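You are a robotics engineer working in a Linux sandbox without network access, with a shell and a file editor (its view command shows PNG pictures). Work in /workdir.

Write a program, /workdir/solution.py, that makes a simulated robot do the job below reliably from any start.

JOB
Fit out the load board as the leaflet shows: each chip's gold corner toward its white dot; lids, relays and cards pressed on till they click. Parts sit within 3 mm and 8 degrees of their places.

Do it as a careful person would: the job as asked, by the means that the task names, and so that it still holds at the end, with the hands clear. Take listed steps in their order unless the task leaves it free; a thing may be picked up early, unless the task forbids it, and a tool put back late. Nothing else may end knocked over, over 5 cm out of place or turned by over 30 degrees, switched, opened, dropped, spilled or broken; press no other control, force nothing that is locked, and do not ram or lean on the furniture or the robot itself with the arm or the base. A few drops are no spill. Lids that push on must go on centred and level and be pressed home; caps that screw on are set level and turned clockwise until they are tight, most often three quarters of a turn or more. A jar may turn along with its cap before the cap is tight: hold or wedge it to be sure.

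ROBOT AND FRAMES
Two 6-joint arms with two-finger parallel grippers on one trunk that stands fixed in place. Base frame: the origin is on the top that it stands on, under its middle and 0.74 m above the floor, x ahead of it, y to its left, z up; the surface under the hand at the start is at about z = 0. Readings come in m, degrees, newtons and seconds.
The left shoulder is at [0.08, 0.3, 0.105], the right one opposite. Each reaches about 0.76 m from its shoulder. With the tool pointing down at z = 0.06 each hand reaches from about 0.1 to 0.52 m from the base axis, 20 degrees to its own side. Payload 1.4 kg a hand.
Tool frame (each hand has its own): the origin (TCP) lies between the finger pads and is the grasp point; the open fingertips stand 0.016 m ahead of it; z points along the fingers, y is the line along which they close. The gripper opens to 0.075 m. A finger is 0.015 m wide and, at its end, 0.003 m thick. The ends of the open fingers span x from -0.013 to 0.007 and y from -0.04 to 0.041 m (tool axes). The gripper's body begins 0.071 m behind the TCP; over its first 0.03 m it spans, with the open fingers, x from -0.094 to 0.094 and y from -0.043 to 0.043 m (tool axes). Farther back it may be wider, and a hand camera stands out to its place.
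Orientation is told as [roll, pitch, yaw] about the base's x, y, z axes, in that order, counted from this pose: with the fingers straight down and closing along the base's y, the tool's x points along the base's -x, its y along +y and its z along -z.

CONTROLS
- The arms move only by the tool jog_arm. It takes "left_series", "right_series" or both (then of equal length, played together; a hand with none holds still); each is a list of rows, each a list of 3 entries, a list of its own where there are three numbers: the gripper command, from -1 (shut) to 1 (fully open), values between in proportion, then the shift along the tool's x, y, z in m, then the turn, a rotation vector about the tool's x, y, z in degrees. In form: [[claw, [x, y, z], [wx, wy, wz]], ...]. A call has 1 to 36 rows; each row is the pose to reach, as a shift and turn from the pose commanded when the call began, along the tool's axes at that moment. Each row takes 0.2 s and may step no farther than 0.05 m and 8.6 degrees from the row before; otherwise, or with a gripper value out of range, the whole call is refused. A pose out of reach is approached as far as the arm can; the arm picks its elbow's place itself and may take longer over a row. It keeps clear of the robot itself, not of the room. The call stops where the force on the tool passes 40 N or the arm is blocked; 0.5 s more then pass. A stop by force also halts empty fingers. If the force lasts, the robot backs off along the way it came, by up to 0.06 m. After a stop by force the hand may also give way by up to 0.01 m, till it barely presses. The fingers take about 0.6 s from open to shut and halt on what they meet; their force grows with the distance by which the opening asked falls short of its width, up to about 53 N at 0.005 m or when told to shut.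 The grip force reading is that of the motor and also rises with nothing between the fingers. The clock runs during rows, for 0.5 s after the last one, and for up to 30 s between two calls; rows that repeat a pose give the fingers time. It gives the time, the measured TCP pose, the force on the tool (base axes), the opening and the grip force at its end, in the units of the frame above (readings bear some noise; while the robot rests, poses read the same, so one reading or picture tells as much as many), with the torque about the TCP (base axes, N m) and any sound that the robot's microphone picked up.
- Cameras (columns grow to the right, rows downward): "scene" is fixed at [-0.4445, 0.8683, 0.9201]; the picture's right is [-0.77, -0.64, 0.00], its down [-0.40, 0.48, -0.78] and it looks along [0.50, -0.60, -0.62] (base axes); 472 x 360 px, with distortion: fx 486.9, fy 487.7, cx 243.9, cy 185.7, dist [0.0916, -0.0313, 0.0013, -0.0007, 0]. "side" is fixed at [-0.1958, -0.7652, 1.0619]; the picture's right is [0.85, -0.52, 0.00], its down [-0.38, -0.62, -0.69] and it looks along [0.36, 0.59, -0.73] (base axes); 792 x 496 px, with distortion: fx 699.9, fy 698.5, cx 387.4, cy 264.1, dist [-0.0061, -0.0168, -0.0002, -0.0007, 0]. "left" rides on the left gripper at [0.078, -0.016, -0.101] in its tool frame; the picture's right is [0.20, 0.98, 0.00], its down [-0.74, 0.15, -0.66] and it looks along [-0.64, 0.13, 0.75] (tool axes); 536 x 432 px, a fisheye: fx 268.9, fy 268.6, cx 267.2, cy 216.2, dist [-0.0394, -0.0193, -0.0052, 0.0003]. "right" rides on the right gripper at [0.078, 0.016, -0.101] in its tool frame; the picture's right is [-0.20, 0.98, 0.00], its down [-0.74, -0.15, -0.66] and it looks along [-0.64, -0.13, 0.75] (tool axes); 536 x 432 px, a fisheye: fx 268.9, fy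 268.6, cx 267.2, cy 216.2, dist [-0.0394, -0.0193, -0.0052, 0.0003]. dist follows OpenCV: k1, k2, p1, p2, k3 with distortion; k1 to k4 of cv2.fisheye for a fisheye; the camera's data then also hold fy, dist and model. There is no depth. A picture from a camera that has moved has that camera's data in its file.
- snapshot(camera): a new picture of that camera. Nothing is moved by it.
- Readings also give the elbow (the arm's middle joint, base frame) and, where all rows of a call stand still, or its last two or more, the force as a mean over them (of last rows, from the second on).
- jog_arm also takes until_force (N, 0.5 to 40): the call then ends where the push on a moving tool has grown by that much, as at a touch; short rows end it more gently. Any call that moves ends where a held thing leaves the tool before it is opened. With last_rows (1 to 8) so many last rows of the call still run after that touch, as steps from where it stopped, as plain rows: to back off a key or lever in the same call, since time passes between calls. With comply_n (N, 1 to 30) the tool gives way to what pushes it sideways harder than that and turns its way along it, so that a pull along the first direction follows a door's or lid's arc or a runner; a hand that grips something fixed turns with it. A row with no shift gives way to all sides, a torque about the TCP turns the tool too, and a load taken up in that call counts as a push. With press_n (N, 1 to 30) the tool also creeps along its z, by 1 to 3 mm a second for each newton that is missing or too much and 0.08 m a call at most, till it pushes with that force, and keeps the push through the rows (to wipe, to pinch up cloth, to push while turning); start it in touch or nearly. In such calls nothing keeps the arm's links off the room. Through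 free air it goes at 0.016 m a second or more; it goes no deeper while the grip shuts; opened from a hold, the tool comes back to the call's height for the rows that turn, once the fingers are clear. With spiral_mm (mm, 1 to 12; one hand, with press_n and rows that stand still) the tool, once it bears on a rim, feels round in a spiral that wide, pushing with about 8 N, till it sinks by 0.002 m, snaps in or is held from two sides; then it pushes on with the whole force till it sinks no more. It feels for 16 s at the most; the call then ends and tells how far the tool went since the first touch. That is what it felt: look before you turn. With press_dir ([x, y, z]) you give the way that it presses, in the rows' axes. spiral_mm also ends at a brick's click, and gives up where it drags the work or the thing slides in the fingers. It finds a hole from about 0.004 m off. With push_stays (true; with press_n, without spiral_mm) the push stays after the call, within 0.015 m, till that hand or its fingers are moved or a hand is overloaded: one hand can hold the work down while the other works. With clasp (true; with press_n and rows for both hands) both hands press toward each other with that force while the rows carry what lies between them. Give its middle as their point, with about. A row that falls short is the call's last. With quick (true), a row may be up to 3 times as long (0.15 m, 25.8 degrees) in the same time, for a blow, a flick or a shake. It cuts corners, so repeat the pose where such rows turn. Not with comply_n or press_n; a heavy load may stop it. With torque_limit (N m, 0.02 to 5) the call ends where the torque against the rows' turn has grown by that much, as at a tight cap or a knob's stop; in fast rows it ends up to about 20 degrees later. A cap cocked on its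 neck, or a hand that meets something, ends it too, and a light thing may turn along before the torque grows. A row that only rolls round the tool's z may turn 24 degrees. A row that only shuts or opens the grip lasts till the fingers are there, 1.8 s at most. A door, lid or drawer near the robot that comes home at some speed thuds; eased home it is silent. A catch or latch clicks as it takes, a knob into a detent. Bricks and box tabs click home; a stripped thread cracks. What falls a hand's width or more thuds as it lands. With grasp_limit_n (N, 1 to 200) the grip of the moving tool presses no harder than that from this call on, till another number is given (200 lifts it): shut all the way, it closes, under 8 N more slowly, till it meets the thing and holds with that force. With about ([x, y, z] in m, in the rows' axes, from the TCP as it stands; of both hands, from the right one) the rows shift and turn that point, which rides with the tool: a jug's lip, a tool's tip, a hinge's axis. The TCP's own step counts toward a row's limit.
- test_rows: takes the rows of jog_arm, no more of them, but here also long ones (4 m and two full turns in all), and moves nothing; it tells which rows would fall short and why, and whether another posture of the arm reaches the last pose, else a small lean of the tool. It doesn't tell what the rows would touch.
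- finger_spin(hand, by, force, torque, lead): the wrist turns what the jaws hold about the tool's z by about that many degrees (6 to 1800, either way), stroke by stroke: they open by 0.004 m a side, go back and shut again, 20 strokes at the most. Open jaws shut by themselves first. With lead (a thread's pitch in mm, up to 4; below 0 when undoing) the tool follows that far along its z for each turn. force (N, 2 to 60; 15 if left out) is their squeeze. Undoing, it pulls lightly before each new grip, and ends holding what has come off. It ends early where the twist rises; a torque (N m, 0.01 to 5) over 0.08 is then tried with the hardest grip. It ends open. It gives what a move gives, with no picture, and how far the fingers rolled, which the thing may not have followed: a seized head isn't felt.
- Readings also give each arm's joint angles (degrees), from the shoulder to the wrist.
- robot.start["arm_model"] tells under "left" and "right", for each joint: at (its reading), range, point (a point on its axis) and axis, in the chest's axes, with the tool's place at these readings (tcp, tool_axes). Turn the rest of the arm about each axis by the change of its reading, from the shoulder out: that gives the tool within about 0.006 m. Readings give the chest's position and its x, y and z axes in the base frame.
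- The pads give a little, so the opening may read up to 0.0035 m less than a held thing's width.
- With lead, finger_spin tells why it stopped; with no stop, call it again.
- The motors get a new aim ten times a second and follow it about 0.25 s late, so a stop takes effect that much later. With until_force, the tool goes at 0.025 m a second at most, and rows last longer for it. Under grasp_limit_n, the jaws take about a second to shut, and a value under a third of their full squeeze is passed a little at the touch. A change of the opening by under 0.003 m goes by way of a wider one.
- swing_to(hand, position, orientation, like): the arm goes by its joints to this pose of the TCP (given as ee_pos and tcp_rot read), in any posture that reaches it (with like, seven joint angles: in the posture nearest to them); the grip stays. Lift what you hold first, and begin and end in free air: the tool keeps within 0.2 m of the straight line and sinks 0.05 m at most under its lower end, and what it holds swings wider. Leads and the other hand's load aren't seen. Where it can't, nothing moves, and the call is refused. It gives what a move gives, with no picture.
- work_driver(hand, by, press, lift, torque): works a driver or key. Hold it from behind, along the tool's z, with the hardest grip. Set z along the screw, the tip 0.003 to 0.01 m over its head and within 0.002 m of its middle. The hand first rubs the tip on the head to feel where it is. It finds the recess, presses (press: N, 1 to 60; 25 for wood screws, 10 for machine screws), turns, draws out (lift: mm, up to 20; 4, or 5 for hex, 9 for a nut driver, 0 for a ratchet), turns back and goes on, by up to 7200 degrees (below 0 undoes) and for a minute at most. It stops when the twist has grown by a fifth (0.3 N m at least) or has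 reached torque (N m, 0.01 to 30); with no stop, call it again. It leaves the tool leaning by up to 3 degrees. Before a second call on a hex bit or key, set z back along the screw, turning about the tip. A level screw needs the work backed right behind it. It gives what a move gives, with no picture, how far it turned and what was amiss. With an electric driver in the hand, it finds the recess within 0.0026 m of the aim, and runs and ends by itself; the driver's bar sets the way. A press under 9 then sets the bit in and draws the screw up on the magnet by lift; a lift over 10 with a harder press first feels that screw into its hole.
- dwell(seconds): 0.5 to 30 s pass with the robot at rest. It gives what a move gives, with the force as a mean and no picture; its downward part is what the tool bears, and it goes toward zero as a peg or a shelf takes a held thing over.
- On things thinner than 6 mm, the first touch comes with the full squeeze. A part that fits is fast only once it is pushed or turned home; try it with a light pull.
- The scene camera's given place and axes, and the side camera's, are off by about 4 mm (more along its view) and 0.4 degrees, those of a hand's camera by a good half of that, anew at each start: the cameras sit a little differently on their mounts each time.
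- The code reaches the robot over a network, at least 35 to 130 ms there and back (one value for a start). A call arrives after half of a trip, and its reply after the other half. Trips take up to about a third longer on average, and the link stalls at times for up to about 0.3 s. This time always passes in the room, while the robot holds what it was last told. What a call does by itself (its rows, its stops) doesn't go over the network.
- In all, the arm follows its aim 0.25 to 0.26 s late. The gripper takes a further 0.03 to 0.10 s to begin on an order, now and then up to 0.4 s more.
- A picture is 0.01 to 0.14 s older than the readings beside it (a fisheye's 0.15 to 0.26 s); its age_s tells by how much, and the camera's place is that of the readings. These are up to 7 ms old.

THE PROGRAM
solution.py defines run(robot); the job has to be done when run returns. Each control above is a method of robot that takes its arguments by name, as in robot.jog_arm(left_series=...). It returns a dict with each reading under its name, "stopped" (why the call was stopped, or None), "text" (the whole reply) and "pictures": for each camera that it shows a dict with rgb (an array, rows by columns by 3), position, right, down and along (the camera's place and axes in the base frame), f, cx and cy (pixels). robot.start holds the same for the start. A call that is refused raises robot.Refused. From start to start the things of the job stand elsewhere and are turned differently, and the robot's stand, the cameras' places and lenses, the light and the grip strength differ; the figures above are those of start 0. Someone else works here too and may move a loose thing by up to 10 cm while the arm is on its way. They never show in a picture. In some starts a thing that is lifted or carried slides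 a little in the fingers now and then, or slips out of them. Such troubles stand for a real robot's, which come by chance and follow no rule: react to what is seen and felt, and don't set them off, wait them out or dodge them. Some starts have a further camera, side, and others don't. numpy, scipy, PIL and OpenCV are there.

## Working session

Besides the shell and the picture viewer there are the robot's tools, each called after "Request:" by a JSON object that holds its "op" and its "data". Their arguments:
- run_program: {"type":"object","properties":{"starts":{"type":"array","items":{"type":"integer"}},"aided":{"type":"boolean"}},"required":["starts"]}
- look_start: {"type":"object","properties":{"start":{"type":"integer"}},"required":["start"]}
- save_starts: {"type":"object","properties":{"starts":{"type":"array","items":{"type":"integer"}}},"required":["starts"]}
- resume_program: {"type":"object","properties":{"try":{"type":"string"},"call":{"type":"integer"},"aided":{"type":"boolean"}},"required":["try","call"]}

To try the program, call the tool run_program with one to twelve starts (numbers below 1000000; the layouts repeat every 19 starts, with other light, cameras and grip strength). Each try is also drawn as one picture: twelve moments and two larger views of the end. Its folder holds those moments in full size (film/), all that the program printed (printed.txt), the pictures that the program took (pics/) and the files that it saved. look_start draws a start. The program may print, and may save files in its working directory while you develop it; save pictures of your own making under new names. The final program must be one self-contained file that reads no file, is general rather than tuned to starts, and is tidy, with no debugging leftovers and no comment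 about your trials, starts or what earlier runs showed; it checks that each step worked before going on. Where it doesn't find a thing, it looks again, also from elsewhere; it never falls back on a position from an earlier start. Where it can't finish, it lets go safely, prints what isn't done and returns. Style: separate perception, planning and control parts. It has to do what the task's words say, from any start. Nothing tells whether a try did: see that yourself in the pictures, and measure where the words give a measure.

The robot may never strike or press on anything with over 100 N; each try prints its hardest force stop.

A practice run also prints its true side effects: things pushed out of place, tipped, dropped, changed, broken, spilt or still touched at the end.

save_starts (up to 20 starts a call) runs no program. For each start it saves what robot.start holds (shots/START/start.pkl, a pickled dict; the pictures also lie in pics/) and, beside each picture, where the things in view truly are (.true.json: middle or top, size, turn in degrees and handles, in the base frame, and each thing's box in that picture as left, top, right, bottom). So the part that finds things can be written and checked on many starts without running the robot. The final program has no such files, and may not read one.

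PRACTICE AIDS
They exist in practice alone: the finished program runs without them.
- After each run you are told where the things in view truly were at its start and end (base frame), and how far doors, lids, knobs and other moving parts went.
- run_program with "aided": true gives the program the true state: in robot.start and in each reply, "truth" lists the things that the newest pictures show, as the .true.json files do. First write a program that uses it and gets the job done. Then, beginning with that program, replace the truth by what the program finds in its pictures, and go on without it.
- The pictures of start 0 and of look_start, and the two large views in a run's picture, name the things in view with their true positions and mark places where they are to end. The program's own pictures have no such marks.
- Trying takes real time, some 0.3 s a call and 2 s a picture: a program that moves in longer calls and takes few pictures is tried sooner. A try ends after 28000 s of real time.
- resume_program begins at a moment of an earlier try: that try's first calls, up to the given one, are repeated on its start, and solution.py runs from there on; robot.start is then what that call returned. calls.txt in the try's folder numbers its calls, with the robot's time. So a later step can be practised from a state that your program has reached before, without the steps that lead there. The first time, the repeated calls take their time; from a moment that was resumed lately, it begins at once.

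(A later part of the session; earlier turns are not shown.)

```bash
cd /workdir; cat src/j_grasps.py src/j_touches.py
```

```text
from i_motion import *


# ======================================================================================================================
# Planning: grips, and moves of parts
# ======================================================================================================================

PAD_POINTS = lattice(np.arange(-8, 6), [0], np.arange(1.5, 16))
GRIP_SLIDES = lattice(np.arange(-6, 6.1, 1.5), [0], np.arange(-7, 7.1, 0.75))
TIP_CLEARANCE, LEAST_OVERLAP, STEEPEST = 1.2, 30, 56
RELEASE_GAP, LIFT = 6.0, 24.0
SLIGHT_TILT, SPRING_BACK = 16.0, 5.0
LEAST_GRIP_COST, GOOD_PLAN, DETOUR_COST, HARD_PICK = 0.35, 1.5, 1.5, 4.5
SKEWS = [turn_z(turn) @ turn_x(roll) @ turn_y(lean) for turn, roll, lean in sorted(
    lattice((0, -15, 15, -30, 30), (0, -14, 14), (0, -14, 14))[1:], key=norm)]

# The corners on and round the board in which a card's foot may be set, with y pointing out of the wall.
WALLS = ([turn_z(turn) @ shift(y=SLOTS_Y[0] + SLOT_SIDE) for turn in (0, 180)]
         + [turn_z(turn) @ shift(y=BASE_SIZE[1] / 2, z=-BOARD_TOP) for turn in (0, 180)]
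         + [turn_z(turn) @ shift(x, BASE_SIZE[0] / 2, -BOARD_TOP) for turn in (90, -90) for x in (-90, 0, 90)])

# frame: the tool's pose in the part's frame. skew: the turn that the closing jaws give the part, in its own frame.
Grip = namedtuple("Grip", "frame hold")
Move = namedtuple("Move", "cost hand grip opening goal skew final", defaults=(np.eye(4), False))


def lean_of(tool):
    """The angle between the fingers and straight down."""
    return np.degrees(np.arccos(np.clip(-tool[2, 2], -1, 1)))


def centred_grips(kind):
    """The grips with the pads on the middles of two faces, at all tilts about the line of closing."""
    return [Grip(shift(z=(hold.bottom + hold.top) / 2) @ turn_z(hold.heading + flip) @ turn_y(tilt) @ pose(TOOL_DOWN)
                 @ pose(position=-PAD_MIDDLE), hold)
            for hold in kind.holds for flip in (0, 180) for tilt in np.arange(-180, 180, 7.5)]


def look_pose(tool):
    """Where the hand waits over a part to look at it."""
    return shift(z=18) @ tool @ shift(z=-32)


def tilt_of(frame):
    """By how much the fingers point aside from straight down a card that they hold by the ends of its handle."""
    return np.degrees(np.arctan2(frame[1, 2], -frame[2, 2])) if abs(frame[0, 1]) > 0.9 else 0.0


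def swivelled(frame, share=1.0):
    """Such a grip, turned a share of the way to where the fingers point straight down the card."""
    return shift(z=HANDLE_MIDDLE) @ turn_x(-share * tilt_of(frame)) @ shift(z=-HANDLE_MIDDLE) @ frame


def swivel_way(wall, frame, shares):
    """Tool poses that lean a card's foot into the corner under a wall, and swivel the card in the fingers about it."""
    tilt = tilt_of(frame)
    foot = wall @ shift(z=1.5) @ turn_z(0 if tilt > 0 else 180)
    return [foot @ turn_x(min(share - 1, 0) * tilt / 2) @ swivelled(frame, share) for share in shares]


def rise_over(terrain, kind, place):
    """How far a part has to be lifted to be clear of all that is round it."""
    return LIFT - 8 - min(0, terrain.clearance(apply(place, kind.shape.outline()), 12))


def posture_cost(space, tools, opening):
    """The strain of taking these tool poses, or infinity if one is out of reach or the hand's bulk is in the way."""
    cost = 0.0
    for tool in tools:
        joints = space.joints(tool)
        margin = min(joint_margin(joints), joints[2] - JOINT_LOW[2] - 5)
        room = space.bulk_clearance(joints, tool, opening) if margin > 1.5 else -1
        if room < 0:
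            return np.inf
        cost = max(cost, max(0, 12 - margin) / 8 + max(0, 10 - room) / 10 + max(0, 45 - joints[2]) / 50)
    return cost + space.bad_luck(tools[0])


def swivel_cost(space, kind, wall, frame):
    """How hard it is to swivel a card against a wall."""
    shares = (0, 0.35, 0.7, 1 + SPRING_BACK / abs(tilt_of(frame)))
    outline, width = kind.shape.outline(), kind.holds[0].width
    way = swivel_way(wall, frame, shares)
    points = [apply(tool, np.vstack([finger_skin(width), apply(invert(swivelled(frame, share)), outline[outline[:, 2] > 20])]))
              for tool, share in zip(way, shares)]
    floor = apply(wall, lattice(np.linspace(-34, 34, 7), (6, 14, 22), [2]))
    if space.terrain.clearance(np.vstack(points), 4) < 4 or space.terrain.clearance(floor, 1) < 0:
        return np.inf
    return posture_cost(space, way + [shift(z=LIFT + 6) @ way[0], shift(z=LIFT) @ way[-1]], width)


def best_wall(space, kind, frame):
    """The cost of swivelling a card at the wall that suits its grip best, and that wall in the board's frame."""
    best = (np.inf, None)
    for index, wall in enumerate(WALLS):
        if best[0] > 0.1 * index:
            best = min(best, (0.1 * index + swivel_cost(space, kind, space.calibration.board @ wall, frame), wall),
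                       key=lambda option: option[0])
    return best


def finger_room(terrain, tool, openings, margins):
    """For each slide of the grip, the widest of the margins that the fingers' ends keep from things, or zero."""
    skin = np.vstack([finger_skin(opening) for opening in openings])
    points = apply(tool, skin[skin[:, 2] > -25] + GRIP_SLIDES[:, None])
    return np.max([margin * (terrain.clearance(points, margin) >= TIP_CLEARANCE) for margin in margins], 0)


def overlap_cost(grip):
    """For each slide of the grip, how poorly the pads cover the faces."""
    hold = grip.hold
    points = apply(turn_z(-hold.heading) @ grip.frame, PAD_POINTS + GRIP_SLIDES[:, None])[..., [0, 2]]
    points -= (0, (hold.bottom + hold.top) / 2)
    half = np.array([hold.length, hold.top - hold.bottom]) / 2
    covered = np.clip(half + 0.5 - abs(points), 0, 1).prod(-1)
    area = covered.sum(1)
    off_centre = abs((points * covered[..., None]).sum(1) / (area[:, None] + 1e-6)) @ (0.12, 0.06)
    overhang = np.maximum(0, -points[..., 1].min(1) - half[1] + TIP_CLEARANCE)
    return np.where(area < LEAST_OVERLAP, np.inf, 60 / (area + 1e-6) + off_centre + 0.25 * overhang)


def stages(kind, spot, lies):
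    """The poses in which a part may be set down at a spot."""
    return [resting(kind, turn_z(heading) @ lie, *spot[:2]) for lie in lies for heading in range(0, 360, 45)
            if heading < 360 / kind.symmetry or abs(lie[2, 2]) < 0.99]


def placing_cost(space, kind, grip, place):
    """How hard it is to bring a part that is held in a certain way to a place."""
    tool = shift(z=2) @ place @ grip.frame
    if lean_of(tool) > STEEPEST + 8:
        return np.inf
    tools = [tool, shift(z=rise_over(space.terrain, kind, place)) @ tool]
    return (lean_of(tool) / 28) ** 2 + posture_cost(space, tools, grip.hold.width + RELEASE_GAP)


def refuge(space, kind, grip, spots):
    """A good pose close by in which to set a held part down, or None. A card may be left to lie down from a lean."""
    lies = list(enumerate(kind.lies[:3]))
    if kind in CARDS:
        lies = [((CARD_LEAN - lean) / 15, turn_x(side * lean)) for lean in (CARD_LEAN, 50, 35) for side in (1, -1)]
    best, limit = None, 10.0
    for remoteness, spot in zip(itertools.count(0, 0.4), spots):
        for drawback, lie in lies:
            for place in stages(kind, spot, [lie]) if remoteness + drawback < limit else ():
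                cost = remoteness + drawback + placing_cost(space, kind, grip, place)
                if cost < limit:
                    best, limit = place, cost
    return best


def settled(kind, place):
    """The pose that a part takes when it is let go: a card with its foot on the table lies down."""
    if kind not in CARDS or place[2, 3] > 3:
        return place
    place = max((place @ twin for twin in twins(kind)), key=lambda twin: twin[2, 1])
    return place @ turn_x(CARD_LEAN - np.degrees(np.arctan2(place[2, 1], place[2, 2])))


class Stance:
    """A pose at which a part is taken or set down, and how hard it is to get there with each grip."""

    def __init__(self, planner, place, taking):
        self.planner, self.pose, self.taking = planner, place, taking
        self.rise = rise_over(planner.terrain, planner.kind, place)
        leans = np.degrees(np.arccos(np.clip(-planner.directions @ place[2, :3], -1, 1)))
        self.lean_costs = np.where(leans < STEEPEST, (leans / (45 if taking else 28)) ** 2, np.inf)
        self.strains = {}

    def tool(self, frame):
        return self.pose @ frame

    def strain(self, hand, number):
        if (hand, number) not in self.strains:
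            grip = self.planner.grips[number]
            tool = shift(z=2) @ self.tool(grip.frame)
            passage = [tool, shift(z=self.rise + 4) @ tool] + [look_pose(tool)] * self.taking
            self.strains[hand, number] = posture_cost(self.planner.spaces[hand], passage, grip.hold.width + 12)
        return self.strains[hand, number]


class SlotStance(Stance):
    """A card's seat. A card that is held aslant is first swivelled in the fingers, best with its face toward the camera."""

    def __init__(self, planner, place):
        super().__init__(planner, place, False)
        tilts = np.array([abs(tilt_of(grip.frame)) for grip in planner.grips])
        edge_on = np.array([abs(apply(grip.frame, CAMERA_BALLS[1])[1]) < 40 for grip in planner.grips])
        swivel_costs = np.where(tilts < 2 * STEEPEST - 10, 0.3 + (tilts / 100) ** 2 + 2.5 * edge_on, np.inf)
        self.lean_costs, self.risks = np.where(tilts > SLIGHT_TILT, swivel_costs, self.lean_costs), {}

    def tool(self, frame):
        return self.pose @ (swivelled(frame) if abs(tilt_of(frame)) > SLIGHT_TILT else frame)

    def strain(self, hand, number):
        frame, strain, swivels = self.planner.grips[number].frame, super().strain(hand, number), self.planner.swivels
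        if strain == np.inf or abs(tilt_of(frame)) <= SLIGHT_TILT:
            return strain
        space, key = self.planner.spaces[hand], (hand, number)
        if key not in swivels:
            swivels[key] = best_wall(space, self.planner.kind, frame)[0]
        if key not in self.risks:
            askew = [shift(z=rise) @ self.pose @ swivelled(frame, 1 + error / tilt_of(frame))
                     for error in (-7, 7) for rise in (2, self.rise)]
            self.risks[key] = min(posture_cost(space, askew, self.planner.grips[number].hold.width + 12), strain + 2)
        return max(strain, self.risks[key]) + swivels[key]


class FreeAir:
    """A stance that suits every grip."""

    pose, lean_costs = None, 0.0

    @staticmethod
    def tool(frame):
        return shift(z=900) @ frame

    @staticmethod
    def strain(hand, number):
        return 0.0


class Planner:
    """Finds how to take one part where it lies and bring it to a seat."""

    def __init__(self, spaces, kind, place, seat):
        self.spaces, self.kind = spaces, kind
        self.terrain = next(iter(spaces.values())).terrain
        self.grips, self.swivels = centred_grips(kind), {}
        self.directions = np.array([grip.frame[:3, 2] for grip in self.grips])
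        self.start = Stance(self, place, True)
        self.seats = [SlotStance(self, seat @ twin) if kind in CARDS else Stance(self, seat @ twin, False)
                      for twin in twins(kind)[:2]]
        self.pick_cost = self.cost_of_taking(self.start)
        self.direct = self.best_move(self.start, self.seats) if self.pick_cost < np.inf else None

    def fitted(self, hand, grip, start, goal):
        """Slides a grip to where it holds best while the fingers have room at both ends of the move."""
        width, best = grip.hold.width, Move(np.inf, hand, grip, 0, goal.pose)
        room = finger_room(self.terrain, goal.tool(grip.frame), (width, width + RELEASE_GAP), (1, 2, 3))
        costs = grip.hold.cost + overlap_cost(grip) + np.array([np.inf, 0.5, 0.2, 0])[room]
        for gap, gap_cost in ((16, 0), (10, 0.3), (6, 0.8)):
            if costs.min() + gap_cost < best.cost:
                room = finger_room(self.terrain, start.tool(grip.frame), (width + 2, width + gap), (1, 2, 3))
                total = costs + gap_cost + np.array([np.inf, 1.2, 0.4, 0])[room]
                if total.min() < best.cost:
                    slid = grip._replace(frame=grip.frame @ pose(position=GRIP_SLIDES[total.argmin()]))
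                    best = Move(total.min(), hand, slid, width + gap, goal.pose)
        return best

    def best_move(self, start, goals, limit=np.inf):
        """The cheapest move under the limit from one stance to any of the others, or None."""
        best = None
        for bound, number, index in sorted((cost, number, index) for index, goal in enumerate(goals)
                                           for number, cost in enumerate(start.lean_costs + goal.lean_costs)):
            if bound + LEAST_GRIP_COST >= limit:
                break
            goal = goals[index]
            first, second = (goal, start) if goal in self.seats else (start, goal)
            strain, hand = min((first.strain(hand, number) + second.strain(hand, number)
                                if first.strain(hand, number) < limit else np.inf, hand) for hand in self.spaces)
            if bound + strain + LEAST_GRIP_COST < limit:
                move = self.fitted(hand, self.grips[number], start, goal)
                if bound + strain + move.cost < limit:
                    limit = bound + strain + move.cost
                    best = move._replace(cost=limit, final=goal in self.seats)
        return best

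    def cost_of_taking(self, stance):
        move = self.best_move(stance, [FreeAir])
        return move.cost if move else np.inf

    def promise(self):
        """A rough cost by which to choose among like parts."""
        return self.direct.cost if self.direct else 10 + min(self.pick_cost, 10)

    def useful_lies(self):
        """A card is only ever laid flat, and any other part stays upright if it is."""
        return self.kind.lies[:1 if self.kind in CARDS or self.start.pose[2, 2] > 0.9 else 3]

    def by_stage(self, groups, limit):
        """The first move of the cheapest way under the limit that leads over one of the stages, or None."""
        best, patience = None, 3
        for group in groups:
            if limit < GOOD_PLAN or not patience:
                break
            for stage in group:
                onward = self.best_move(Stance(self, stage, True), self.seats, limit - LEAST_GRIP_COST / 2)
                there = onward and self.best_move(self.start, [Stance(self, stage, False)], 2 * (limit - onward.cost))
                if there:
                    best, limit = there, onward.cost + there.cost / 2
            patience -= limit < np.inf
        return best

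    def stepping_stones(self, spot):
        """The stages at a spot from which the part can be taken up again and put down the right way up."""
        righted = [Stance(self, stage, False) for stage in stages(self.kind, spot, self.kind.lies[:1])]
        return [Stance(self, stage, False) for stage in stages(self.kind, spot, self.useful_lies())
                if self.best_move(Stance(self, stage, True), righted, 2 * HARD_PICK)]

    def fetching(self, spots):
        """A move that just brings a part nearer or turns it round, if need be with jaws that meet it askew, or None."""
        middle, stones = pose(position=self.kind.shape.middle()), {}
        for turn in [np.eye(4)] + (SKEWS if is_small(self.kind) else []):
            skew = middle @ turn @ invert(middle)
            start = Stance(self, self.start.pose @ skew, True)
            for index, spot in enumerate(spots if self.cost_of_taking(start) < np.inf else ()):
                if index not in stones:
                    stones[index] = self.stepping_stones(spot)
                move = self.best_move(start, stones[index], 2 * HARD_PICK)
                if move:
                    return move._replace(skew=skew)
        return None

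    def next_move(self, spots, perches, detours):
        """The part's next move, into its seat or to a spot or perch on the way there, or None."""
        move = self.direct
        if self.pick_cost < np.inf:
            groups = [perches] + [stages(self.kind, spot, self.useful_lies()) for spot in spots]
            move = self.by_stage(groups, move.cost - DETOUR_COST * (1 + detours) if move else np.inf) or move
        return move or self.fetching(spots)
from j_grasps import *


# ======================================================================================================================
# Planning: pressing and dragging with the fingertips
# ======================================================================================================================

FINGERTIP = np.array([TIP_INNER, TIP_OUTER, (-8.5, 0, 15), (-8.5, 2.7, 15), TIP_BACK])
DRAGS = np.array([length * np.array([cos(heading), sin(heading), 0])
                  for length in (35, 65, 95) for heading in range(0, 360, 30)])

# tool: the tool's pose when the fingertips touch the part. way: how far they then draw it.
Touch = namedtuple("Touch", "cost hand tool opening way")


def orientations(leans):
    """Tool orientations with the fingers leaning by these angles, to all sides."""
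    return [turn_z(side) @ turn_y(lean) @ turn_z(heading - side) @ pose(TOOL_DOWN)
            for lean in leans for side in range(0, 360 if lean else 1, 30) for heading in range(0, 360, 30)]


def touching(orientation, point, opening):
    """The tool pose that sets the fingers' lowest corners on a point."""
    corners = apply(orientation, np.vstack([finger_points(FINGERTIP, side, opening) for side in (-1, 1)]))
    return pose(position=point - corners[corners[:, 2] < corners[:, 2].min() + 1.2].mean(0)) @ orientation


def touch_cost(space, tools, opening):
    skin = finger_skin(opening)
    if min(space.terrain.clearance(apply(tool, skin[skin[:, 2] > -25]), 2) for tool in tools) < TIP_CLEARANCE:
        return np.inf
    return (lean_of(tools[0]) / 30) ** 2 + posture_cost(space, tools + [shift(z=LIFT) @ tool for tool in tools], opening)


def plan_press(spaces, kind, place):
    """How to press straight down on a part that stands in its seat, or None."""
    top = apply(place, (0, 0, kind.shape.vertices()[:, 2].max()))
    opening = 2 * kind.bore + 8 if kind.bore else 0.0
    for leans in ((0,), (10, 20)):
        tools = [touching(orientation, top, opening) for orientation in orientations(leans)]
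        options = [Touch(touch_cost(space, [tool], opening), hand, tool, opening, np.zeros(3))
                   for hand, space in spaces.items() for tool in tools]
        best = min(options, key=lambda touch: touch.cost)
        if best.cost < np.inf:
            return best
    return None


def top_points(kind, place):
    """A few points on a lying part's highest faces, well apart and away from their rims."""
    own = Terrain(np.zeros(MAP_CELLS.shape[:2]), [(kind.shape, place)])
    middle = apply(place, kind.shape.middle())
    points = middle + flat_offsets(30, 1.5)
    points[:, 2] = own.height(points)
    level = own.height(points[:, None] + flat_offsets(4, 4) * 1.1).min(1) > points[:, 2].max() - 1.5
    points = points[level & (norm((points - middle)[:, :2]) >= (kind.bore and kind.bore + 5))]
    chosen, spacing = [], 4 if is_small(kind) else 16
    for point in points[np.argsort(norm(points - middle))]:
        if all(norm(point - other) > spacing for other in chosen):
            chosen.append(point)
    return chosen


def slides_freely(terrain, kind, place, way):
    """Whether a part meets nothing on a way that it does not already rest on."""
    outline = apply(place, kind.shape.outline())
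    allowed = np.maximum(terrain.height(outline, 5), np.maximum(3, outline[:, 2] - 2))
    return all((terrain.height(outline + share * way, 3) <= allowed).all() for share in np.linspace(0.15, 1.1, 9))


def plan_drag(planner, spots):
    """How to draw a part that is hard to take to where it is easier, or None."""
    kind, place, spaces = planner.kind, planner.start.pose, planner.spaces
    starts = [Touch(touch_cost(space, [tool], 0.0), hand, tool, 0.0, None)
              for point in top_points(kind, place) for hand, space in spaces.items()
              if norm(point - arm_base(hand)) < 640
              for tool in (touching(orientation, point, 0.0) for orientation in orientations((0, 14, 26, 35, 42)))]
    starts = sorted((touch for touch in starts if touch.cost < np.inf), key=lambda touch: touch.cost)

    def hardship(way):
        there = pose(position=way) @ place
        astray = min((norm((spot - there[:3, 3])[:2]) for spot in spots), default=0.0)
        return min(planner.cost_of_taking(Stance(planner, there, True)), 2 * HARD_PICK) + astray / 150 + norm(way) / 200

    ways = [way for way in DRAGS if starts and slides_freely(planner.terrain, kind, place, way)]
    best, limit = None, hardship(np.zeros(3)) + 0.3
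    for cost, way in sorted(((hardship(way), way) for way in ways), key=lambda option: option[0]):
        for touch in starts[:60]:
            if cost + touch.cost / 4 >= limit:
                break
            tools = [pose(position=share * way) @ touch.tool for share in (0, 0.55, 1.1)]
            total = cost + touch_cost(spaces[touch.hand], tools, 0.0) / 4
            if total < limit:
                best, limit = touch._replace(cost=total, way=way), total
    return best


def plan_action(planner, spots, tray, detours):
    """The next move or drag of a part, or None."""
    homes = [tray @ home for home in CHIP.homes] if planner.kind is CHIP and tray is not None else []
    perches = [place for place in homes if planner.terrain.height(place[:3, 3]) < PEDESTAL_TOP + 2]
    drag = plan_drag(planner, spots) if HARD_PICK < planner.pick_cost < np.inf and detours < 3 else None
    return drag or planner.next_move(spots, perches, detours) or plan_drag(planner, spots)
```

```bash
cd /workdir; cat src/k_arm.py src/l_survey.py
```

```text
from j_touches import *


# ======================================================================================================================
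# Control: one arm
# ======================================================================================================================

JOINT_STIFFNESS = np.array([80, 80, 80, 10, 10, 10]) * 1000 * np.radians(1) ** 2
JOINT_FRICTION = np.array([0.2, 0.5, 0.38, 0.22, 0.32, 0.34])
JOINT_PLAY = np.array([0.1, 0, 0, 0, 0, 0])


class Stopped(Exception):
    """A move ended early."""


def read_tool(reply, hand):
    rotation = Rotation.from_euler("xyz", reply[hand + "_tcp_rot"], degrees=True).as_matrix() @ TOOL_DOWN
    return pose(rotation, 1000 * np.array(reply[hand + "_ee_pos"]))


def read_mount(reply, hand):
    picture = reply["pictures"][hand]
    axes = Rotation.from_matrix(np.array([picture["right"], picture["down"], picture["along"]]).T).as_matrix()
    return invert(read_tool(reply, hand)) @ pose(axes, 1000 * np.array(picture["position"]))


class Lag:
    """By how much each joint trails its command, either way. What is learnt of it holds only close by."""

    def __init__(self):
        self.extra = {1: np.zeros(6), -1: np.zeros(6)}

    def expected(self, directions, moves):
        extra = np.where(directions > 0, self.extra[1], self.extra[-1])
        return JOINT_FRICTION * directions + extra * np.exp(-abs(moves) / 2)

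    def learn(self, lags, directions, moves):
        for way, extra in self.extra.items():
            extra *= np.exp(-abs(moves) / 2)
            extra += 0.7 * (directions == way) * (np.clip(lags - way * JOINT_FRICTION, -0.6, 0.6) - extra)


class Arm:
    """Moves one arm to true poses, making up for its errors and its friction."""

    def __init__(self, robot, hand, calibration):
        self.robot, self.hand, self.calibration = robot, hand, calibration
        self.reply, self.lag = robot.start, Lag()
        self.readings = inverse_kinematics(hand, read_tool(robot.start, hand))
        self.command, self.swing_side = None, 0.0
        self.opening_asked, self.table_colour, self.sounds = FULL_OPENING, TABLE_RGB, ""

    @property
    def tool(self):
        return self.calibration.tool(self.hand, self.readings, self.swing_side)

    @property
    def joints(self):
        """The readings, with the first joint's play taken out."""
        return self.readings - JOINT_PLAY * self.swing_side

    @property
    def opening(self):
        return 1000 * self.reply[self.hand + "_width"]

    def _take(self, reply):
        readings = inverse_kinematics(self.hand, read_tool(reply, self.hand))
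        self.swing_side = np.clip(self.swing_side + (readings[0] - self.readings[0]) / JOINT_PLAY[0], -1, 1)
        self.reply, self.readings = reply, readings
        self.sounds += reply["text"]

    def rest(self):
        """Commands the pose that the arm has, so that the command is known and the arm pushes on nothing."""
        tool = forward_kinematics(self.hand, self.readings)
        orientation = Rotation.from_matrix(tool[:3, :3] @ TOOL_DOWN).as_euler("xyz", degrees=True)
        self.command = self.readings.copy()
        self._take(self.robot.swing_to(hand=self.hand, position=(tool[:3, 3] / 1000).tolist(),
                                       orientation=orientation.tolist()))

    def send(self, commands, **options):
        """Plays joint commands as rows."""
        if self.command is None:
            self.rest()
        commands = [posture for pair in zip([self.command] + commands, commands)
                    for posture in postures_between(self.hand, pair, 46, 8.2)]
        claw = float(np.clip(2 * self.opening_asked / FULL_OPENING - 1, -1, 1))
        for first in range(0, len(commands), 36):
            back = invert(forward_kinematics(self.hand, self.command))
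            twists = [to_twist(back @ forward_kinematics(self.hand, joints)) for joints in commands[first:first + 36]]
            rows = [[claw, (twist[:3] / 1000).tolist(), np.degrees(twist[3:]).tolist()] for twist in twists]
            try:
                self._take(self.robot.jog_arm(**{self.hand + "_series": rows}, **options))
            except self.robot.Refused as refusal:
                raise Stopped(f"a move was refused: {refusal}") from refusal
            self.command = commands[first:first + 36][-1]
            if self.reply["stopped"] or "out of reach" in self.reply["text"]:
                self.command = None
                raise Stopped(self.reply["stopped"] or "out of reach")

    def follow(self, way, free=True, **options):
        """Takes the joints through a list of postures, leading each by the lag to be expected."""
        if self.command is None:
            self.rest()
        start, previous, command = self.readings, self.joints, self.command
        commands, directions = [], np.zeros(6)
        for joints in way:
            moving = abs(joints - previous) > 0.04
            directions = np.where(moving, np.sign(joints - previous), directions)
            previous = np.where(moving, joints, previous)
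            ahead = joints + JOINT_PLAY * directions + self.lag.expected(directions, joints - start)
            command = np.where(directions != 0, ahead, np.clip(command, joints - JOINT_FRICTION, joints + JOINT_FRICTION))
            commands.append(command)
        self.send(commands + [command], **options)
        self.lag.learn(self.command - self.readings, directions * free, self.readings - start)

    def straight(self, *tools, step=12.0, **options):
        """Moves the tool in straight lines through true poses."""
        way = []
        for start, end in zip((self.tool, *tools), tools):
            count = int(max(norm(end[:3, 3] - start[:3, 3]) / step, angle_between(start, end) / 5)) + 1
            way += [self.calibration.joints(self.hand, blend(start, end, share)) for share in np.linspace(0, 1, count + 1)[1:]]
        self.follow([np.clip(joints, JOINT_LOW - 1, JOINT_HIGH + 1) for joints in way], **options)

    def settle(self, tool, tolerance, tries=2):
        """Corrects what is left of an error after a move; a gross one gets two more tries."""
        for allowed in [tolerance] * tries + [tolerance + 1.4] * 2:
            if norm(self.tool[:3, 3] - tool[:3, 3]) > allowed:
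                self.straight(tool)

    def deflection(self, point, force):
        """By how much the command has to lead the soft joints for them to push with a force at a point."""
        return np.r_[force, np.cross(point, force)] @ joint_twists(self.hand, self.readings) / JOINT_STIFFNESS

    def push(self, point, force):
        """Pushes with this much more force at a point."""
        self.send([self.command + share * self.deflection(point, force) for share in (0.5, 1, 1)])

    def relax(self):
        """Takes the command back to where the arm is."""
        self.follow([self.joints], free=False)

    def feel_round(self, direction, force, width):
        """Presses on in a direction and feels for a hole in a spiral."""
        try:
            self.send([self.command] * 2, press_n=force, spiral_mm=width, press_dir=(direction @ self.tool[:3, :3]).tolist())
        except Stopped:
            pass
        self.rest()

    def set_opening(self, opening, **options):
        self.opening_asked = opening
        if self.command is None:
            self.rest()
        self.send([self.command] * 2, **options)

    def look(self):
        picture = self.robot.snapshot(camera=self.hand)["pictures"][self.hand]
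        view = self.calibration.locate(View(picture, self.hand, self.readings, self.swing_side, self.opening))
        colour = table_colour(view)
        view.table_colour = self.table_colour = self.table_colour if colour is None else colour
        return view
from k_arm import *


# ======================================================================================================================
# Control: the survey of the table
# ======================================================================================================================

BOARD_IN_SIGHT = 665.0


class Unfinished(Exception):
    """The job, or a step of it, cannot be done."""


class Part:
    """A part that has been found."""

    def __init__(self, kind, place):
        self.kind, self.pose = kind, place
        self.detours = 0

    @property
    def middle(self):
        return apply(self.pose, self.kind.shape.middle())


class Cell:
    """Both arms and what is known of the table."""

    def __init__(self, robot):
        self.calibration = Calibration({hand: read_mount(robot.start, hand) for hand in SIDES})
        self.arms = {hand: Arm(robot, hand, self.calibration) for hand in SIDES}
        self.surroundings, self.heights = Surroundings(), assumed_heights()
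        self.tray, self.loose, self.seated = None, [], {}
        self.hands, self.working = list(SIDES), set(SIDES)
        self.mishaps, self.felt = {hand: [] for hand in SIDES}, []

    @property
    def board(self):
        return self.calibration.board

    def seated_things(self, board=None):
        return [(step.kind.shape, (self.board if board is None else board) @ step.seat) for step in self.seated.values()]

    def things(self, without=None):
        """The shapes and poses of all that is known to be on the table."""
        things = [(shape, place) for shape, place in ((BOARD, self.board), (TRAY, self.tray)) if place is not None]
        return things + self.seated_things() + [(part.kind.shape, part.pose) for part in self.loose if part is not without]

    def missing(self, kind):
        """How many parts of a kind are neither seated nor known to lie somewhere."""
        return (sum(step.kind is kind and step.name not in self.seated for step in STEPS)
                - sum(part.kind is kind for part in self.loose))

    def terrain(self, without=None):
        return Terrain(self.heights, self.things(without) + self.felt)

    def free_spots(self, without=None):
        return free_spots(self.surroundings, self.terrain(without), self.board, 16)

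    def spaces(self, without=None):
        terrain = self.terrain(without)
        return {hand: Space(hand, self.calibration, terrain, self.mishaps[hand]) for hand in SIDES}

    def travel(self, hand, joints, load=np.zeros((0, 3)), without=None):
        """Takes an arm to a posture through free air, after parking the other."""
        spaces = self.spaces(without)
        for other in self.working - {hand}:
            self._travel(spaces[other], parked_joints(other))
        self.working = {hand}
        self._travel(spaces[hand], joints, load)

    def _travel(self, space, joints, load=np.zeros((0, 3))):
        arm = self.arms[space.hand]
        opening = max(arm.opening, arm.opening_asked)
        way, clearance = space.route(arm.joints, joints, opening, load)
        if clearance < -10 or not space.admits(joints, opening):
            raise Stopped("no clear way")
        arm.follow(way)

    def look_from(self, hand, joints):
        self.travel(hand, joints)
        if self.arms[hand].opening_asked < FULL_OPENING:
            self.arms[hand].set_opening(FULL_OPENING)
        return self.arms[hand].look()

    def park(self):
        for hand in sorted(self.working):
            self._travel(self.spaces()[hand], parked_joints(hand))
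        self.working = set()


class Survey:
    """Calibrates the arms on the board and looks over the table."""

    def __init__(self, cell):
        self.cell, self.calibration = cell, cell.calibration
        self.views, self.sighted, self.traces, self.misses, self.decoys = [], [], [], [], []
        spaces = cell.spaces()
        self.viewpoints = {hand: [joints for joints in viewpoints(hand)
                                  if spaces[hand].travel_clearance(joints, FULL_OPENING, np.zeros((0, 3))) > 5]
                           for hand in SIDES}

    def take(self, hand, joints):
        self.views.append(self.cell.look_from(hand, joints))
        return self.views[-1]

    def relocate(self):
        for view in self.views:
            self.calibration.locate(view)

    def imagined(self, hand, joints):
        """A view as it would be from a posture, without its picture."""
        view = copy.copy(next(view for view in self.views if view.hand == hand))
        view.camera = self.calibration.tool(hand, joints) @ self.calibration.mount(hand)
        view.to_camera = invert(view.camera)
        return view

    def find_board(self):
        for swing in (20, -15, 50):
            for hand, side in SIDES.items():
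                self.take(hand, np.array([-side * swing, -15, 92, 78, 0, 0.0]))
            spots = blob_spots(colour_map(self.views, "green", BOARD_TOP), 124, 250, 1, MAP_CELLS[..., 0] < 400)
            if len(spots) and any(view.shows(spots[0] + flat_offsets(120, 30)).mean() > 0.6 for view in self.views):
                self.calibration.board = shift(*spots[0][:2], BOARD_TOP)
                return
        raise Unfinished("the board was not found")

    def board_share(self, view):
        """How much of the board a view shows from near enough."""
        spots = apply(self.cell.board, lattice(np.linspace(-60, 60, 4), np.linspace(-120, 120, 7), [0]))
        return view.shows(spots).mean() * (norm(view.eye - self.cell.board[:3, 3]) < 470)

    def sight(self, view):
        """Adds a view of the board to the calibration."""
        if view not in self.sighted and self.board_share(self.calibration.locate(view)) > 0.45:
            fit = sight_board(view, self.cell.board, self.calibration.doubt(view))
            if fit is not None:
                self.calibration.add_board(view, fit)
                self.sighted.append(view)

    def calibration_postures(self, hand, count):
        """The postures with the board well in sight that tell most about the arm's errors."""
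        options = []
        for joints in self.viewpoints[hand]:
            view = self.imagined(hand, joints)
            if self.board_share(view) > 0.7:
                camera, twists = self.calibration.camera_jacobian(hand, joints)
                noise = POSE_NOISE * max(1, norm(view.eye - self.cell.board[:3, 3]) / 260) ** 2
                options.append((joints, (adjoint(invert(camera)) @ twists) / noise[:, None]))
        information, chosen = np.diag(ERROR_SPREADS ** -2), []
        for _ in range(min(count, len(options))):
            gains = [np.linalg.slogdet(information + rows.T @ rows)[1] for _, rows in options]
            joints, rows = options.pop(int(np.argmax(gains)))
            information += rows.T @ rows
            chosen.append(joints)
        return chosen

    def covering_postures(self, wanted, count, views):
        """Postures that add most to the sight of the wanted spots in these views, as pairs of hand and joints."""
        def worth(view):
            return view.shows(wanted) * np.clip((340 / norm(wanted - view.eye)) ** 2 - 0.25, 0, 1)

        options = [(hand, joints) for hand in self.cell.hands for joints in self.viewpoints[hand] if joints[4] == 0]
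        worths = np.array([worth(self.imagined(*option)) for option in options])
        cover, chosen = sum((worth(view) for view in views), np.zeros(len(wanted))), []
        while len(chosen) < count:
            gains = (np.exp(-1.5 * cover) * (1 - np.exp(-1.5 * worths))).mean(1)
            if gains.max() < 0.006:
                break
            chosen.append(options[gains.argmax()])
            cover += worths[gains.argmax()]
            worths[gains.argmax()] = 0
        return chosen

    def in_turn(self, hand, postures):
        """The postures in an order that keeps the way short."""
        postures, here = list(postures), self.cell.arms[hand].joints
        while postures:
            here = postures.pop(int(np.argmin([norm((joints - here) * (2, 1, 1, 1, 1, 1)) for joints in postures])))
            yield here

    def calibrate(self):
        cell = self.cell
        cell.hands = [hand for hand in reversed(SIDES) if norm((cell.board[:3, 3] - arm_base(hand))[:2]) < BOARD_IN_SIGHT]
        for hand in cell.hands:
            for joints in self.in_turn(hand, self.calibration_postures(hand, 6)):
                self.sight(self.take(hand, joints))
            own = [view for view in self.views if view.hand == hand]
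            self.calibration.add_fingers(hand, fit_fingers(own, self.calibration.mount(hand)))
            self.relocate()
        cell.hands = [hand for hand in cell.hands if self.calibration.knows(hand)]
        self.views = [view for view in self.views if view.hand in cell.hands]
        if not cell.hands:
            raise Unfinished("the board was not found")

    def overlook(self, wanted, count, views=()):
        """Takes pictures that, with the given ones, show the wanted spots; returns the new ones."""
        chosen, before = self.covering_postures(wanted, count, views), len(self.views)
        for hand in sorted(SIDES, key=lambda hand: hand not in self.cell.working):
            for joints in self.in_turn(hand, [joints for owner, joints in chosen if owner == hand]):
                self.take(hand, joints)
        return self.views[before:]

    def work_area(self):
        spots = lattice(np.arange(10, 620, 25), np.arange(-560, 561, 25) + self.cell.board[1, 3], [0])
        return spots[np.min([norm(spots - arm_base(hand)) for hand in self.cell.hands], 0) < 660]

    def map_surroundings(self):
        """Works out the heights of all that is not one of the known things."""
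        cell = self.cell
        self.traces += cell.things()
        cell.surroundings = Surroundings()
        for view in self.views:
            cell.surroundings.add(view, self.traces)
        cell.heights = cell.surroundings.heights(cell.board)

    def find(self, kind, views, area, least=FAIR_MATCH, **options):
        """Adds the missing parts of a kind that these pictures show to the loose ones."""
        cell = self.cell
        matches = find_parts(kind, views, cell.board, cell.tray, area, cell.missing(kind), cell.things() + self.decoys, **options)
        log(' find', kind.name, [(round(float(m.quality), 2), apply(m.pose, kind.shape.middle()).round().tolist(), round(float(m.pose[2, 2]), 2)) for m in matches]) if options or any(m.quality < GOOD_MATCH for m in matches) or len(matches) < cell.missing(kind) else 0  #D
        cell.loose += [Part(kind, match.pose) for match in matches if match.quality > least]

    def hunt(self, kind, last_place=None, views=()):
        """Looks for the missing parts of a kind: in the pictures at hand, round a last place, then all over the table."""
        cell, views = self.cell, list(views)
        rounds = [(self.work_area(), 14, True, GOOD_MATCH), (self.work_area(), 0, True, FAIR_MATCH)]
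        if last_place is not None:
            spot = apply(last_place, kind.shape.middle()) * (1, 1, 0)
            near, distances = spot + flat_offsets(130, 26), norm(MAP_CELLS - spot)
            rounds = [(near, 0, distances < 140, GOOD_MATCH), (near, 3, distances < 170, GOOD_MATCH)] + rounds
        for wanted, count, area, least in rounds:
            if cell.missing(kind) and count:
                views += self.overlook(wanted, count, views)
            if cell.missing(kind) and views:
                self.find(kind, views, area & cell.surroundings.open_area(), least, thorough=True, last_place=last_place)
        if cell.missing(kind):
            self.decoys = []
        self.map_surroundings()

    def hunt_afresh(self, kind):
        self.cell.loose = [part for part in self.cell.loose if part.kind is not kind]
        self.hunt(kind)

    def seek(self, part, view):
        """Looks for a part that is not where it was thought to be. A place that has misled twice is passed over."""
        if any(norm(part.middle - spot) < 12 for spot in self.misses):
            self.decoys.append((part.kind.shape, part.pose))
        self.misses.append(part.middle)
        self.cell.loose.remove(part)
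        self.hunt(part.kind, part.pose, [view])

    def run(self):
        cell = self.cell
        self.find_board()
        self.calibrate()
        self.overlook(self.work_area(), 16, self.views)
        for view in self.views:
            self.sight(view)
        self.relocate()
        tray = find_tray(self.views, cell.board)
        cell.tray = tray.pose if tray.quality > FAIR_MATCH else None
        self.map_surroundings()
        for kind in KINDS:
            self.find(kind, self.views, cell.surroundings.open_area())
        self.map_surroundings()
```

```bash
cd /workdir; cat src/m_handling.py
```

```text
from l_survey import *


# ======================================================================================================================
# Control: taking a part, setting it down and seating it
# ======================================================================================================================

DOWN = np.array([0.0, 0.0, -1.0])
CLICK = "heard: snap"
PRESS_STEP, PRESS_STEPS, DRAG_FORCE = 4.0, 7, 4.5
ENTERED = 2.8
LIGHT_GRIP, FULL_GRIP = 2.5, 200.0


class Lost(Exception):
    """A part is not where it was thought to be."""


def press_till_click(arm, point, floor):
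    """Pushes down at a point, harder and harder, till a catch takes or the tool sinks under a floor; tells whether it took."""
    for _ in range(PRESS_STEPS):
        if CLICK in arm.sounds or arm.tool[2, 3] < floor:
            break
        arm.push(point, PRESS_STEP * DOWN)
        log('   press', arm.tool[:3, 3], arm.reply[arm.hand + '_wrist_force'], CLICK in arm.sounds)  #D
    return CLICK in arm.sounds


class Errand:
    """Work of one hand on one part."""

    def __init__(self, cell, part, hand):
        self.cell, self.part, self.kind, self.hand, self.arm = cell, part, part.kind, hand, cell.arms[hand]
        self.view, self.aim = None, self.arm.tool

    @property
    def dropped(self):
        return False

    def travel(self, tool):
        self.cell.travel(self.hand, self.cell.calibration.joints(self.hand, tool))

    def rise(self, height):
        """Lifts the tool straight up, as far as the arm reaches."""
        def reaches(tool):
            joints = self.cell.calibration.joints(self.hand, tool)
            return min(joint_margin(joints), robot_clearance(self.hand, joints, np.vstack([BODY_SKIN, fingers]))) > 0

        fingers = finger_skin(self.arm.opening)
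        tools = [shift(z=step) @ self.arm.tool for step in np.linspace(height, 0, 8)]
        self.arm.straight(next(filter(reaches, tools), tools[-1]))

    def give_up(self):
        self.arm.relax()
        self.rise(np.clip(70 - self.arm.tool[2, 3], 10, 40))

    def let_go(self):
        self.arm.rest()

    def inspect(self, tool, opening):
        """Looks at the part from close by; tells whether it lies about as it was thought to."""
        self.arm.set_opening(opening)
        self.travel(tool)
        self.view, before = self.arm.look(), self.part.pose
        match = look_closely(self.kind, self.view, before, self.cell.things(self.part))
        log(' inspect', match.quality, tw(invert(before) @ match.pose) if match.pose is not None else '')  #D
        show('inspect ' + self.kind.name, self.view, (self.kind.shape, before if match.pose is None else match.pose, self.cell.things(self.part), False))  #D
        if match.quality < FAIR_MATCH:
            raise Lost(f"the {self.kind.name} is not where it was seen")
        self.part.pose = match.pose
        return norm(match.pose[:3, 3] - before[:3, 3]) < 8 and angle_between(match.pose, before) < 6


class Touching(Errand):
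    """Presses on a part or drags it with the fingertips."""

    def __init__(self, cell, part, touch):
        super().__init__(cell, part, touch.hand)
        self.touch = touch

    def drag(self):
        before, way, self.aim = self.part.middle, self.touch.way, self.touch.tool
        self.part.detours += 1
        if not self.inspect(shift(z=LIFT + 10) @ self.touch.tool, self.touch.opening):
            return
        tool = pose(position=self.part.middle - before) @ self.touch.tool
        self.arm.straight(shift(z=12) @ tool, shift(z=5) @ tool)
        self.arm.settle(shift(z=5) @ tool, 1.2)
        self.arm.straight(shift(z=-3) @ tool, step=3, free=False)
        log(' touched', tw(invert(tool) @ self.arm.tool), self.arm.reply[self.hand + '_wrist_force'])  #D
        self.part.pose = pose(position=self.draw(tool, way) * unit(way)) @ self.part.pose
        self.arm.relax()
        self.rise(LIFT + 10)

    def draw(self, start, way):
        """Bears lightly on the part and pulls as hard as it takes to move it along a way; tells how far it went."""
        done, pull = 0.0, 2.0
        while done < norm(way) - 3 and pull < 2 * DRAG_FORCE:
            tool = pose(position=min(done + 14, norm(way) + 2) * unit(way)) @ start
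            lead = self.arm.deflection(apply(self.arm.tool, (0, 0, TIP_INNER[2])), DRAG_FORCE * DOWN + pull * unit(way))
            self.arm.follow([self.cell.calibration.joints(self.hand, tool) + lead], free=False)
            before, done = done, (self.arm.tool - start)[:3, 3] @ unit(way)
            pull += 1.0 * (done < before + 8)
            log(' dragged', done, pull, (self.arm.tool - start)[:3, 3], way, self.arm.reply[self.hand + '_wrist_force'])  #D
        return done

    def press(self):
        """Presses a part home; tells whether it clicked."""
        tool = self.touch.tool
        self.arm.set_opening(self.touch.opening)
        self.travel(shift(z=LIFT) @ tool)
        self.view = self.arm.look()
        board = locate_board(self.view, self.cell.board, self.cell.things()[1:])
        tool = (self.cell.board if board is None else board) @ invert(self.cell.board) @ tool
        self.arm.straight(shift(z=14) @ tool)
        self.arm.settle(shift(z=14) @ tool, 0.8)
        self.arm.sounds = ""
        self.arm.straight(shift(z=-3) @ tool, step=3, free=False)
        clicked = press_till_click(self.arm, apply(self.arm.tool, (0, 0, TIP_INNER[2])), tool[2, 3] - 5)
        self.arm.relax()
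        self.rise(LIFT + 10)
        return clicked


class Handling(Errand):
    """Takes a part and brings it to its seat or to a place on the way."""

    def __init__(self, cell, part, move):
        super().__init__(cell, part, move.hand)
        self.move, self.grip, self.width = move, move.grip.frame, move.grip.hold.width
        self.board, self.origin, self.first_grip, self.gripping = cell.board, part.pose, self.grip, False

    @property
    def held(self):
        """The part's pose while it is in the hand."""
        return self.arm.tool @ invert(self.grip)

    @property
    def holding(self):
        return self.gripping and self.arm.opening > self.width - 5

    @property
    def dropped(self):
        return self.gripping and not self.holding

    def check_hold(self):
        self.part.pose = self.held
        if not self.holding:
            raise Lost(f"the {self.kind.name} slipped out of the fingers")

    def carry(self, place):
        """Takes the part through free air to a pose."""
        load = apply(invert(self.grip), self.kind.shape.outline())
        self.cell.travel(self.hand, self.cell.calibration.joints(self.hand, place @ self.grip), load, self.part)
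        self.check_hold()

    def approach(self):
        self.aim = self.part.pose @ self.move.skew @ self.grip
        return self.inspect(look_pose(self.aim), self.move.opening)

    def take(self):
        place = self.part.pose @ self.move.skew
        self.origin = place
        tool, rise = place @ self.grip, rise_over(self.cell.terrain(self.part), self.kind, place)
        self.arm.straight(shift(z=14) @ tool, shift(z=7) @ tool, shift(z=3) @ tool, shift(z=1) @ tool)
        self.arm.settle(tool, 0.8)
        log(' down', tw(invert(tool) @ self.arm.tool))  #D
        if self.arm.tool[2, 3] > tool[2, 3] + 3.5 or norm(self.arm.tool[:3, 3] - tool[:3, 3]) > 5:
            raise Stopped("the fingers met something")
        self.arm.set_opening(0)
        log(' closed', self.arm.opening, tw(invert(tool) @ self.arm.tool))  #D
        if not -4.5 < self.arm.opening - self.width < 2.5 + angle_between(self.move.skew, np.eye(4)) / 3:
            raise Stopped("the fingers missed the part")
        slide = to_twist(invert(tool) @ self.arm.tool) * (1, 0, 1, 0, 1, 0)
        self.grip = self.first_grip = self.grip @ from_twist(slide)
        self.gripping = True
        self.rise(rise + 6)
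        self.check_hold()

    def sight_held(self, swung=False):
        """Takes a picture and learns from it how the part sits in the fingers."""
        self.view = self.arm.look()
        keep('held', (self.kind, self.view, self.held))  #D
        others = [(BOARD, self.board)] + self.cell.seated_things(self.board)
        match = locate_held(self.kind, self.view, self.held, others, swung)
        log('  held', match.quality, 0, tw(invert(self.arm.tool @ pose(position=PAD_MIDDLE)) @ match.pose @ invert(self.held) @ self.arm.tool @ pose(position=PAD_MIDDLE)))  #D
        if match.quality > POOR_MATCH:
            taken = self.arm.tool @ invert(self.first_grip)
            place = at_likely_distance(self.view, taken, match.pose) if is_small(self.kind) else match.pose
            log('  clipped', (place - match.pose)[:3, 3]) if norm((place - match.pose)[:3, 3]) > 0.3 else 0  #D
            self.grip = invert(place) @ self.arm.tool

    def release(self, rise):
        self.arm.relax()
        self.part.pose, self.gripping = self.held, False
        self.arm.set_opening(self.arm.opening + RELEASE_GAP + 1)
        self.rise(rise)

    def set_down(self, place):
        rise, self.aim = rise_over(self.cell.terrain(self.part), self.kind, place), place @ self.grip
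        self.carry(shift(z=rise) @ place)
        self.sight_held()
        show('stage ' + self.kind.name, self.view, (self.kind.shape, self.held, (), True))  #D
        self.arm.straight(shift(z=9) @ place @ self.grip)
        self.arm.settle(shift(z=9) @ place @ self.grip, 2, 1)
        self.arm.straight(shift(z=-4) @ place @ self.grip, step=3, free=False)
        log(' set down', tw(invert(place) @ self.held), (self.held - place)[:3, 3])  #D
        self.check_hold()
        if self.held[2, 3] - place[2, 3] > 7:
            self.cell.felt.append((self.kind.shape, place))
            raise Stopped("the spot is taken")
        self.release(rise + 10)
        self.part.pose = settled(self.kind, pose(position=(self.part.pose - place)[:3, 3] * (1, 1, 0)) @ place)

    def swivel(self):
        """Turns a card in a light grip till it hangs straight from the fingers, with its foot against a wall."""
        cost, wall = best_wall(self.cell.spaces(self.part)[self.hand], self.kind, self.grip)
        log('  wall', cost, None if wall is None else wall[:3, 3])  #D
        if wall is None:
            raise Stopped("there is no room to stand the card up")
        start = swivel_way(self.board @ wall, self.grip, [0])[0]
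        self.carry(shift(z=LIFT + 4) @ start @ invert(self.grip))
        self.sight_held()
        self.sight_board()
        show('before swivel', self.view, (self.kind.shape, self.held, (), True), (BOARD, self.board, self.cell.seated_things(self.board) + [(self.kind.shape, self.held)], False), z=1.6)  #D
        away, tilt = (self.board @ wall)[:3, 1], abs(tilt_of(self.grip))
        shares = np.linspace(0, 1 + SPRING_BACK / max(tilt, SPRING_BACK), 12)
        way = swivel_way(self.board @ wall, self.grip, shares)
        self.arm.straight(pose(position=8 * away - 2 * DOWN) @ way[0])
        self.arm.set_opening(0, grasp_limit_n=LIGHT_GRIP)
        log('  loosened', self.offset(wall), self.arm.opening, self.arm.reply[self.hand + '_grip_force'])  #D
        try:
            self.arm.straight(*[pose(position=-4 * away + (7 - 10 * min(share, 1)) * DOWN) @ tool
                                for tool, share in zip(way, shares)], free=False)
            log('  swung', (self.arm.tool - way[-1])[:3, 3], self.arm.opening, self.arm.reply[self.hand + '_grip_force'])  #D
            self.arm.relax()
        finally:
            self.arm.set_opening(0, grasp_limit_n=FULL_GRIP)
        self.grip = swivelled(self.grip)
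        self.arm.straight(*[pose(position=5 * away - height * DOWN) @ self.arm.tool for height in (4, 20)])
        self.sight_held(swung=True)
        log('  tilt', tilt_of(self.grip), apply(self.grip, PAD_MIDDLE), 'true', truth(self.arm.robot, self.kind))  #D
        show('after swivel', self.view, (self.kind.shape, self.held, (), True), z=2.5)  #D
        self.check_hold()
        if abs(tilt_of(self.grip)) > tilt / 2:
            self.cell.mishaps[self.hand].append(start)

    def sight_board(self):
        """Learns from the last picture where the board is, as this hand sees it."""
        board = locate_board(self.view, self.board, self.cell.seated_things(self.board) + [(self.kind.shape, self.held)])
        log('  board', None if board is None else tw(invert(self.board) @ board))  #D
        self.board = self.board if board is None else board

    def offset(self, seat):
        """Where the held part is, from its seat, in the board's axes."""
        return (invert(self.board) @ self.held - seat)[:3, 3]

    def over(self, seat, height):
        """The tool's pose with the part at a height over its seat."""
        return self.board @ shift(z=height) @ seat @ self.grip

    def line_up(self, seat, height):
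        """Brings the part to a height right over its seat, as seen in pictures of both."""
        for looks in range(1, 5):
            self.sight_held()
            self.sight_board()
            others = self.cell.seated_things(self.board) + [(self.kind.shape, self.held)]  #D
            show('seat ' + self.kind.name, self.view, (self.kind.shape, self.held, (), True), (BOARD, self.board, others, False), z=1.6)  #D
            tool = self.over(seat, height)
            space = self.cell.spaces(self.part)[self.hand]
            if not space.admits(space.joints(self.over(seat, 0)), self.width):
                raise Stopped("the part has turned in the fingers")
            before = norm(self.offset(seat)[:2])
            for _ in range(3):
                offset = self.offset(seat)
                if norm(offset[:2]) > 0.45 or offset[2] > height + 2 or angle_between(self.arm.tool, tool) > 1:
                    self.arm.straight(shift(z=4) @ tool, tool)
                    log('  now', self.offset(seat), angle_between(self.arm.tool, tool))  #D
            self.check_hold()
            if looks > 1 and before < 1.5:
                break

    def lies_under(self, seat, height):
        """Whether the part is in line with its seat and less than a height over it."""
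        offset = self.offset(seat)
        return offset[2] < height and norm(offset[:2]) < 3.5

    def has_entered(self, seat, height):
        return CLICK in self.arm.sounds or self.lies_under(seat, height)

    def push_till_under(self, seat, height, steps):
        for _ in range(steps):
            if not self.lies_under(seat, height):
                self.arm.push(self.held[:3, 3], PRESS_STEP * DOWN)
                log('  pushed', self.offset(seat), self.arm.reply[self.hand + '_wrist_force'])  #D

    def push_home(self, seat):
        """Pushes a part that has entered its seat all the way in; tells whether it got there."""
        self.arm.straight(self.over(seat, -3), step=6, free=False)
        log('  home', self.offset(seat), self.arm.reply[self.hand + '_wrist_force'])  #D
        if self.kind.clicks and not press_till_click(self.arm, self.held[:3, 3], self.over(seat, -3)[2, 3]):
            return False
        self.push_till_under(seat, 1.2, 2 if self.kind.clicks else 3)
        return CLICK in self.arm.sounds or self.lies_under(seat, 3)

    def insert(self, seat, entry, spiral):
        """Lowers the part into its seat, feeling for the way past the rim or pins if need be; tells whether it is home."""
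        self.arm.sounds = ""
        self.arm.straight(self.over(seat, max(-2, entry - 9)), step=3, free=False)
        log('  in', self.offset(seat), entry, self.arm.reply[self.hand + '_wrist_force'])  #D
        self.push_till_under(seat, entry - ENTERED, 1)
        if self.has_entered(seat, entry - ENTERED) and self.push_home(seat):
            return True
        self.check_hold()
        self.arm.relax()
        self.arm.feel_round(DOWN, 5, spiral)
        log('  spiral', self.offset(seat), self.arm.reply[self.hand + '_wrist_force'])  #D
        self.check_hold()
        return self.has_entered(seat, entry - ENTERED / 2) and self.push_home(seat)

    def seat(self, step):
        """Puts the part in its seat and lets go; tells whether it clicked."""
        seat = invert(self.cell.board) @ self.move.goal
        entry = self.kind.entry - step.seat[2, 3]
        for _ in range(3 if self.kind in CARDS else 0):
            tools = [self.over(seat, 2), self.over(seat, entry + 12)]
            strain = posture_cost(self.cell.spaces(self.part)[self.hand], tools, self.width)
            if abs(tilt_of(self.grip)) > (SLIGHT_TILT if strain < np.inf else SPRING_BACK):
                self.swivel()
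        self.aim = self.move.goal @ self.grip
        self.carry(self.board @ shift(z=entry + 12) @ seat)
        for attempt in range(3):
            self.line_up(seat, entry + 2.5)
            if self.insert(seat, entry, 4 + 1.5 * attempt):
                break
            self.arm.relax()
            if self.kind.clicks and attempt and self.has_entered(seat, entry - ENTERED):
                break
            self.arm.straight(self.over(seat, entry + 8))
        else:
            raise Stopped("the part does not go in")
        self.release(entry + 24)
        log('  released', (invert(self.board) @ self.part.pose - seat)[:3, 3], CLICK in self.arm.sounds)  #D
        self.part.pose = self.cell.board @ seat
        return CLICK in self.arm.sounds

    def give_up(self):
        """Leaves the part in a safe place and takes the hand away."""
        if self.gripping:
            self.part.pose = self.held
        if not self.holding:
            if self.arm.opening > 3:
                self.arm.set_opening(max(self.move.opening, self.arm.opening))
            super().give_up()
            return
        self.arm.relax()
        self.rise(max(0, rise_over(self.cell.terrain(self.part), self.kind, self.held)))
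        place = refuge(self.cell.spaces(self.part)[self.hand], self.kind, self.move.grip._replace(frame=self.grip),
                       self.cell.free_spots(self.part))
        self.set_down(self.origin if place is None else place)

    def let_go(self):
        """Lowers the part straight down onto whatever is there, and opens the fingers."""
        if self.holding:
            gap = self.cell.terrain(self.part).clearance(apply(self.held, self.kind.shape.outline()), 0)
            self.arm.straight(shift(z=-gap - 3) @ self.arm.tool, free=False)
            self.release(LIFT)
```

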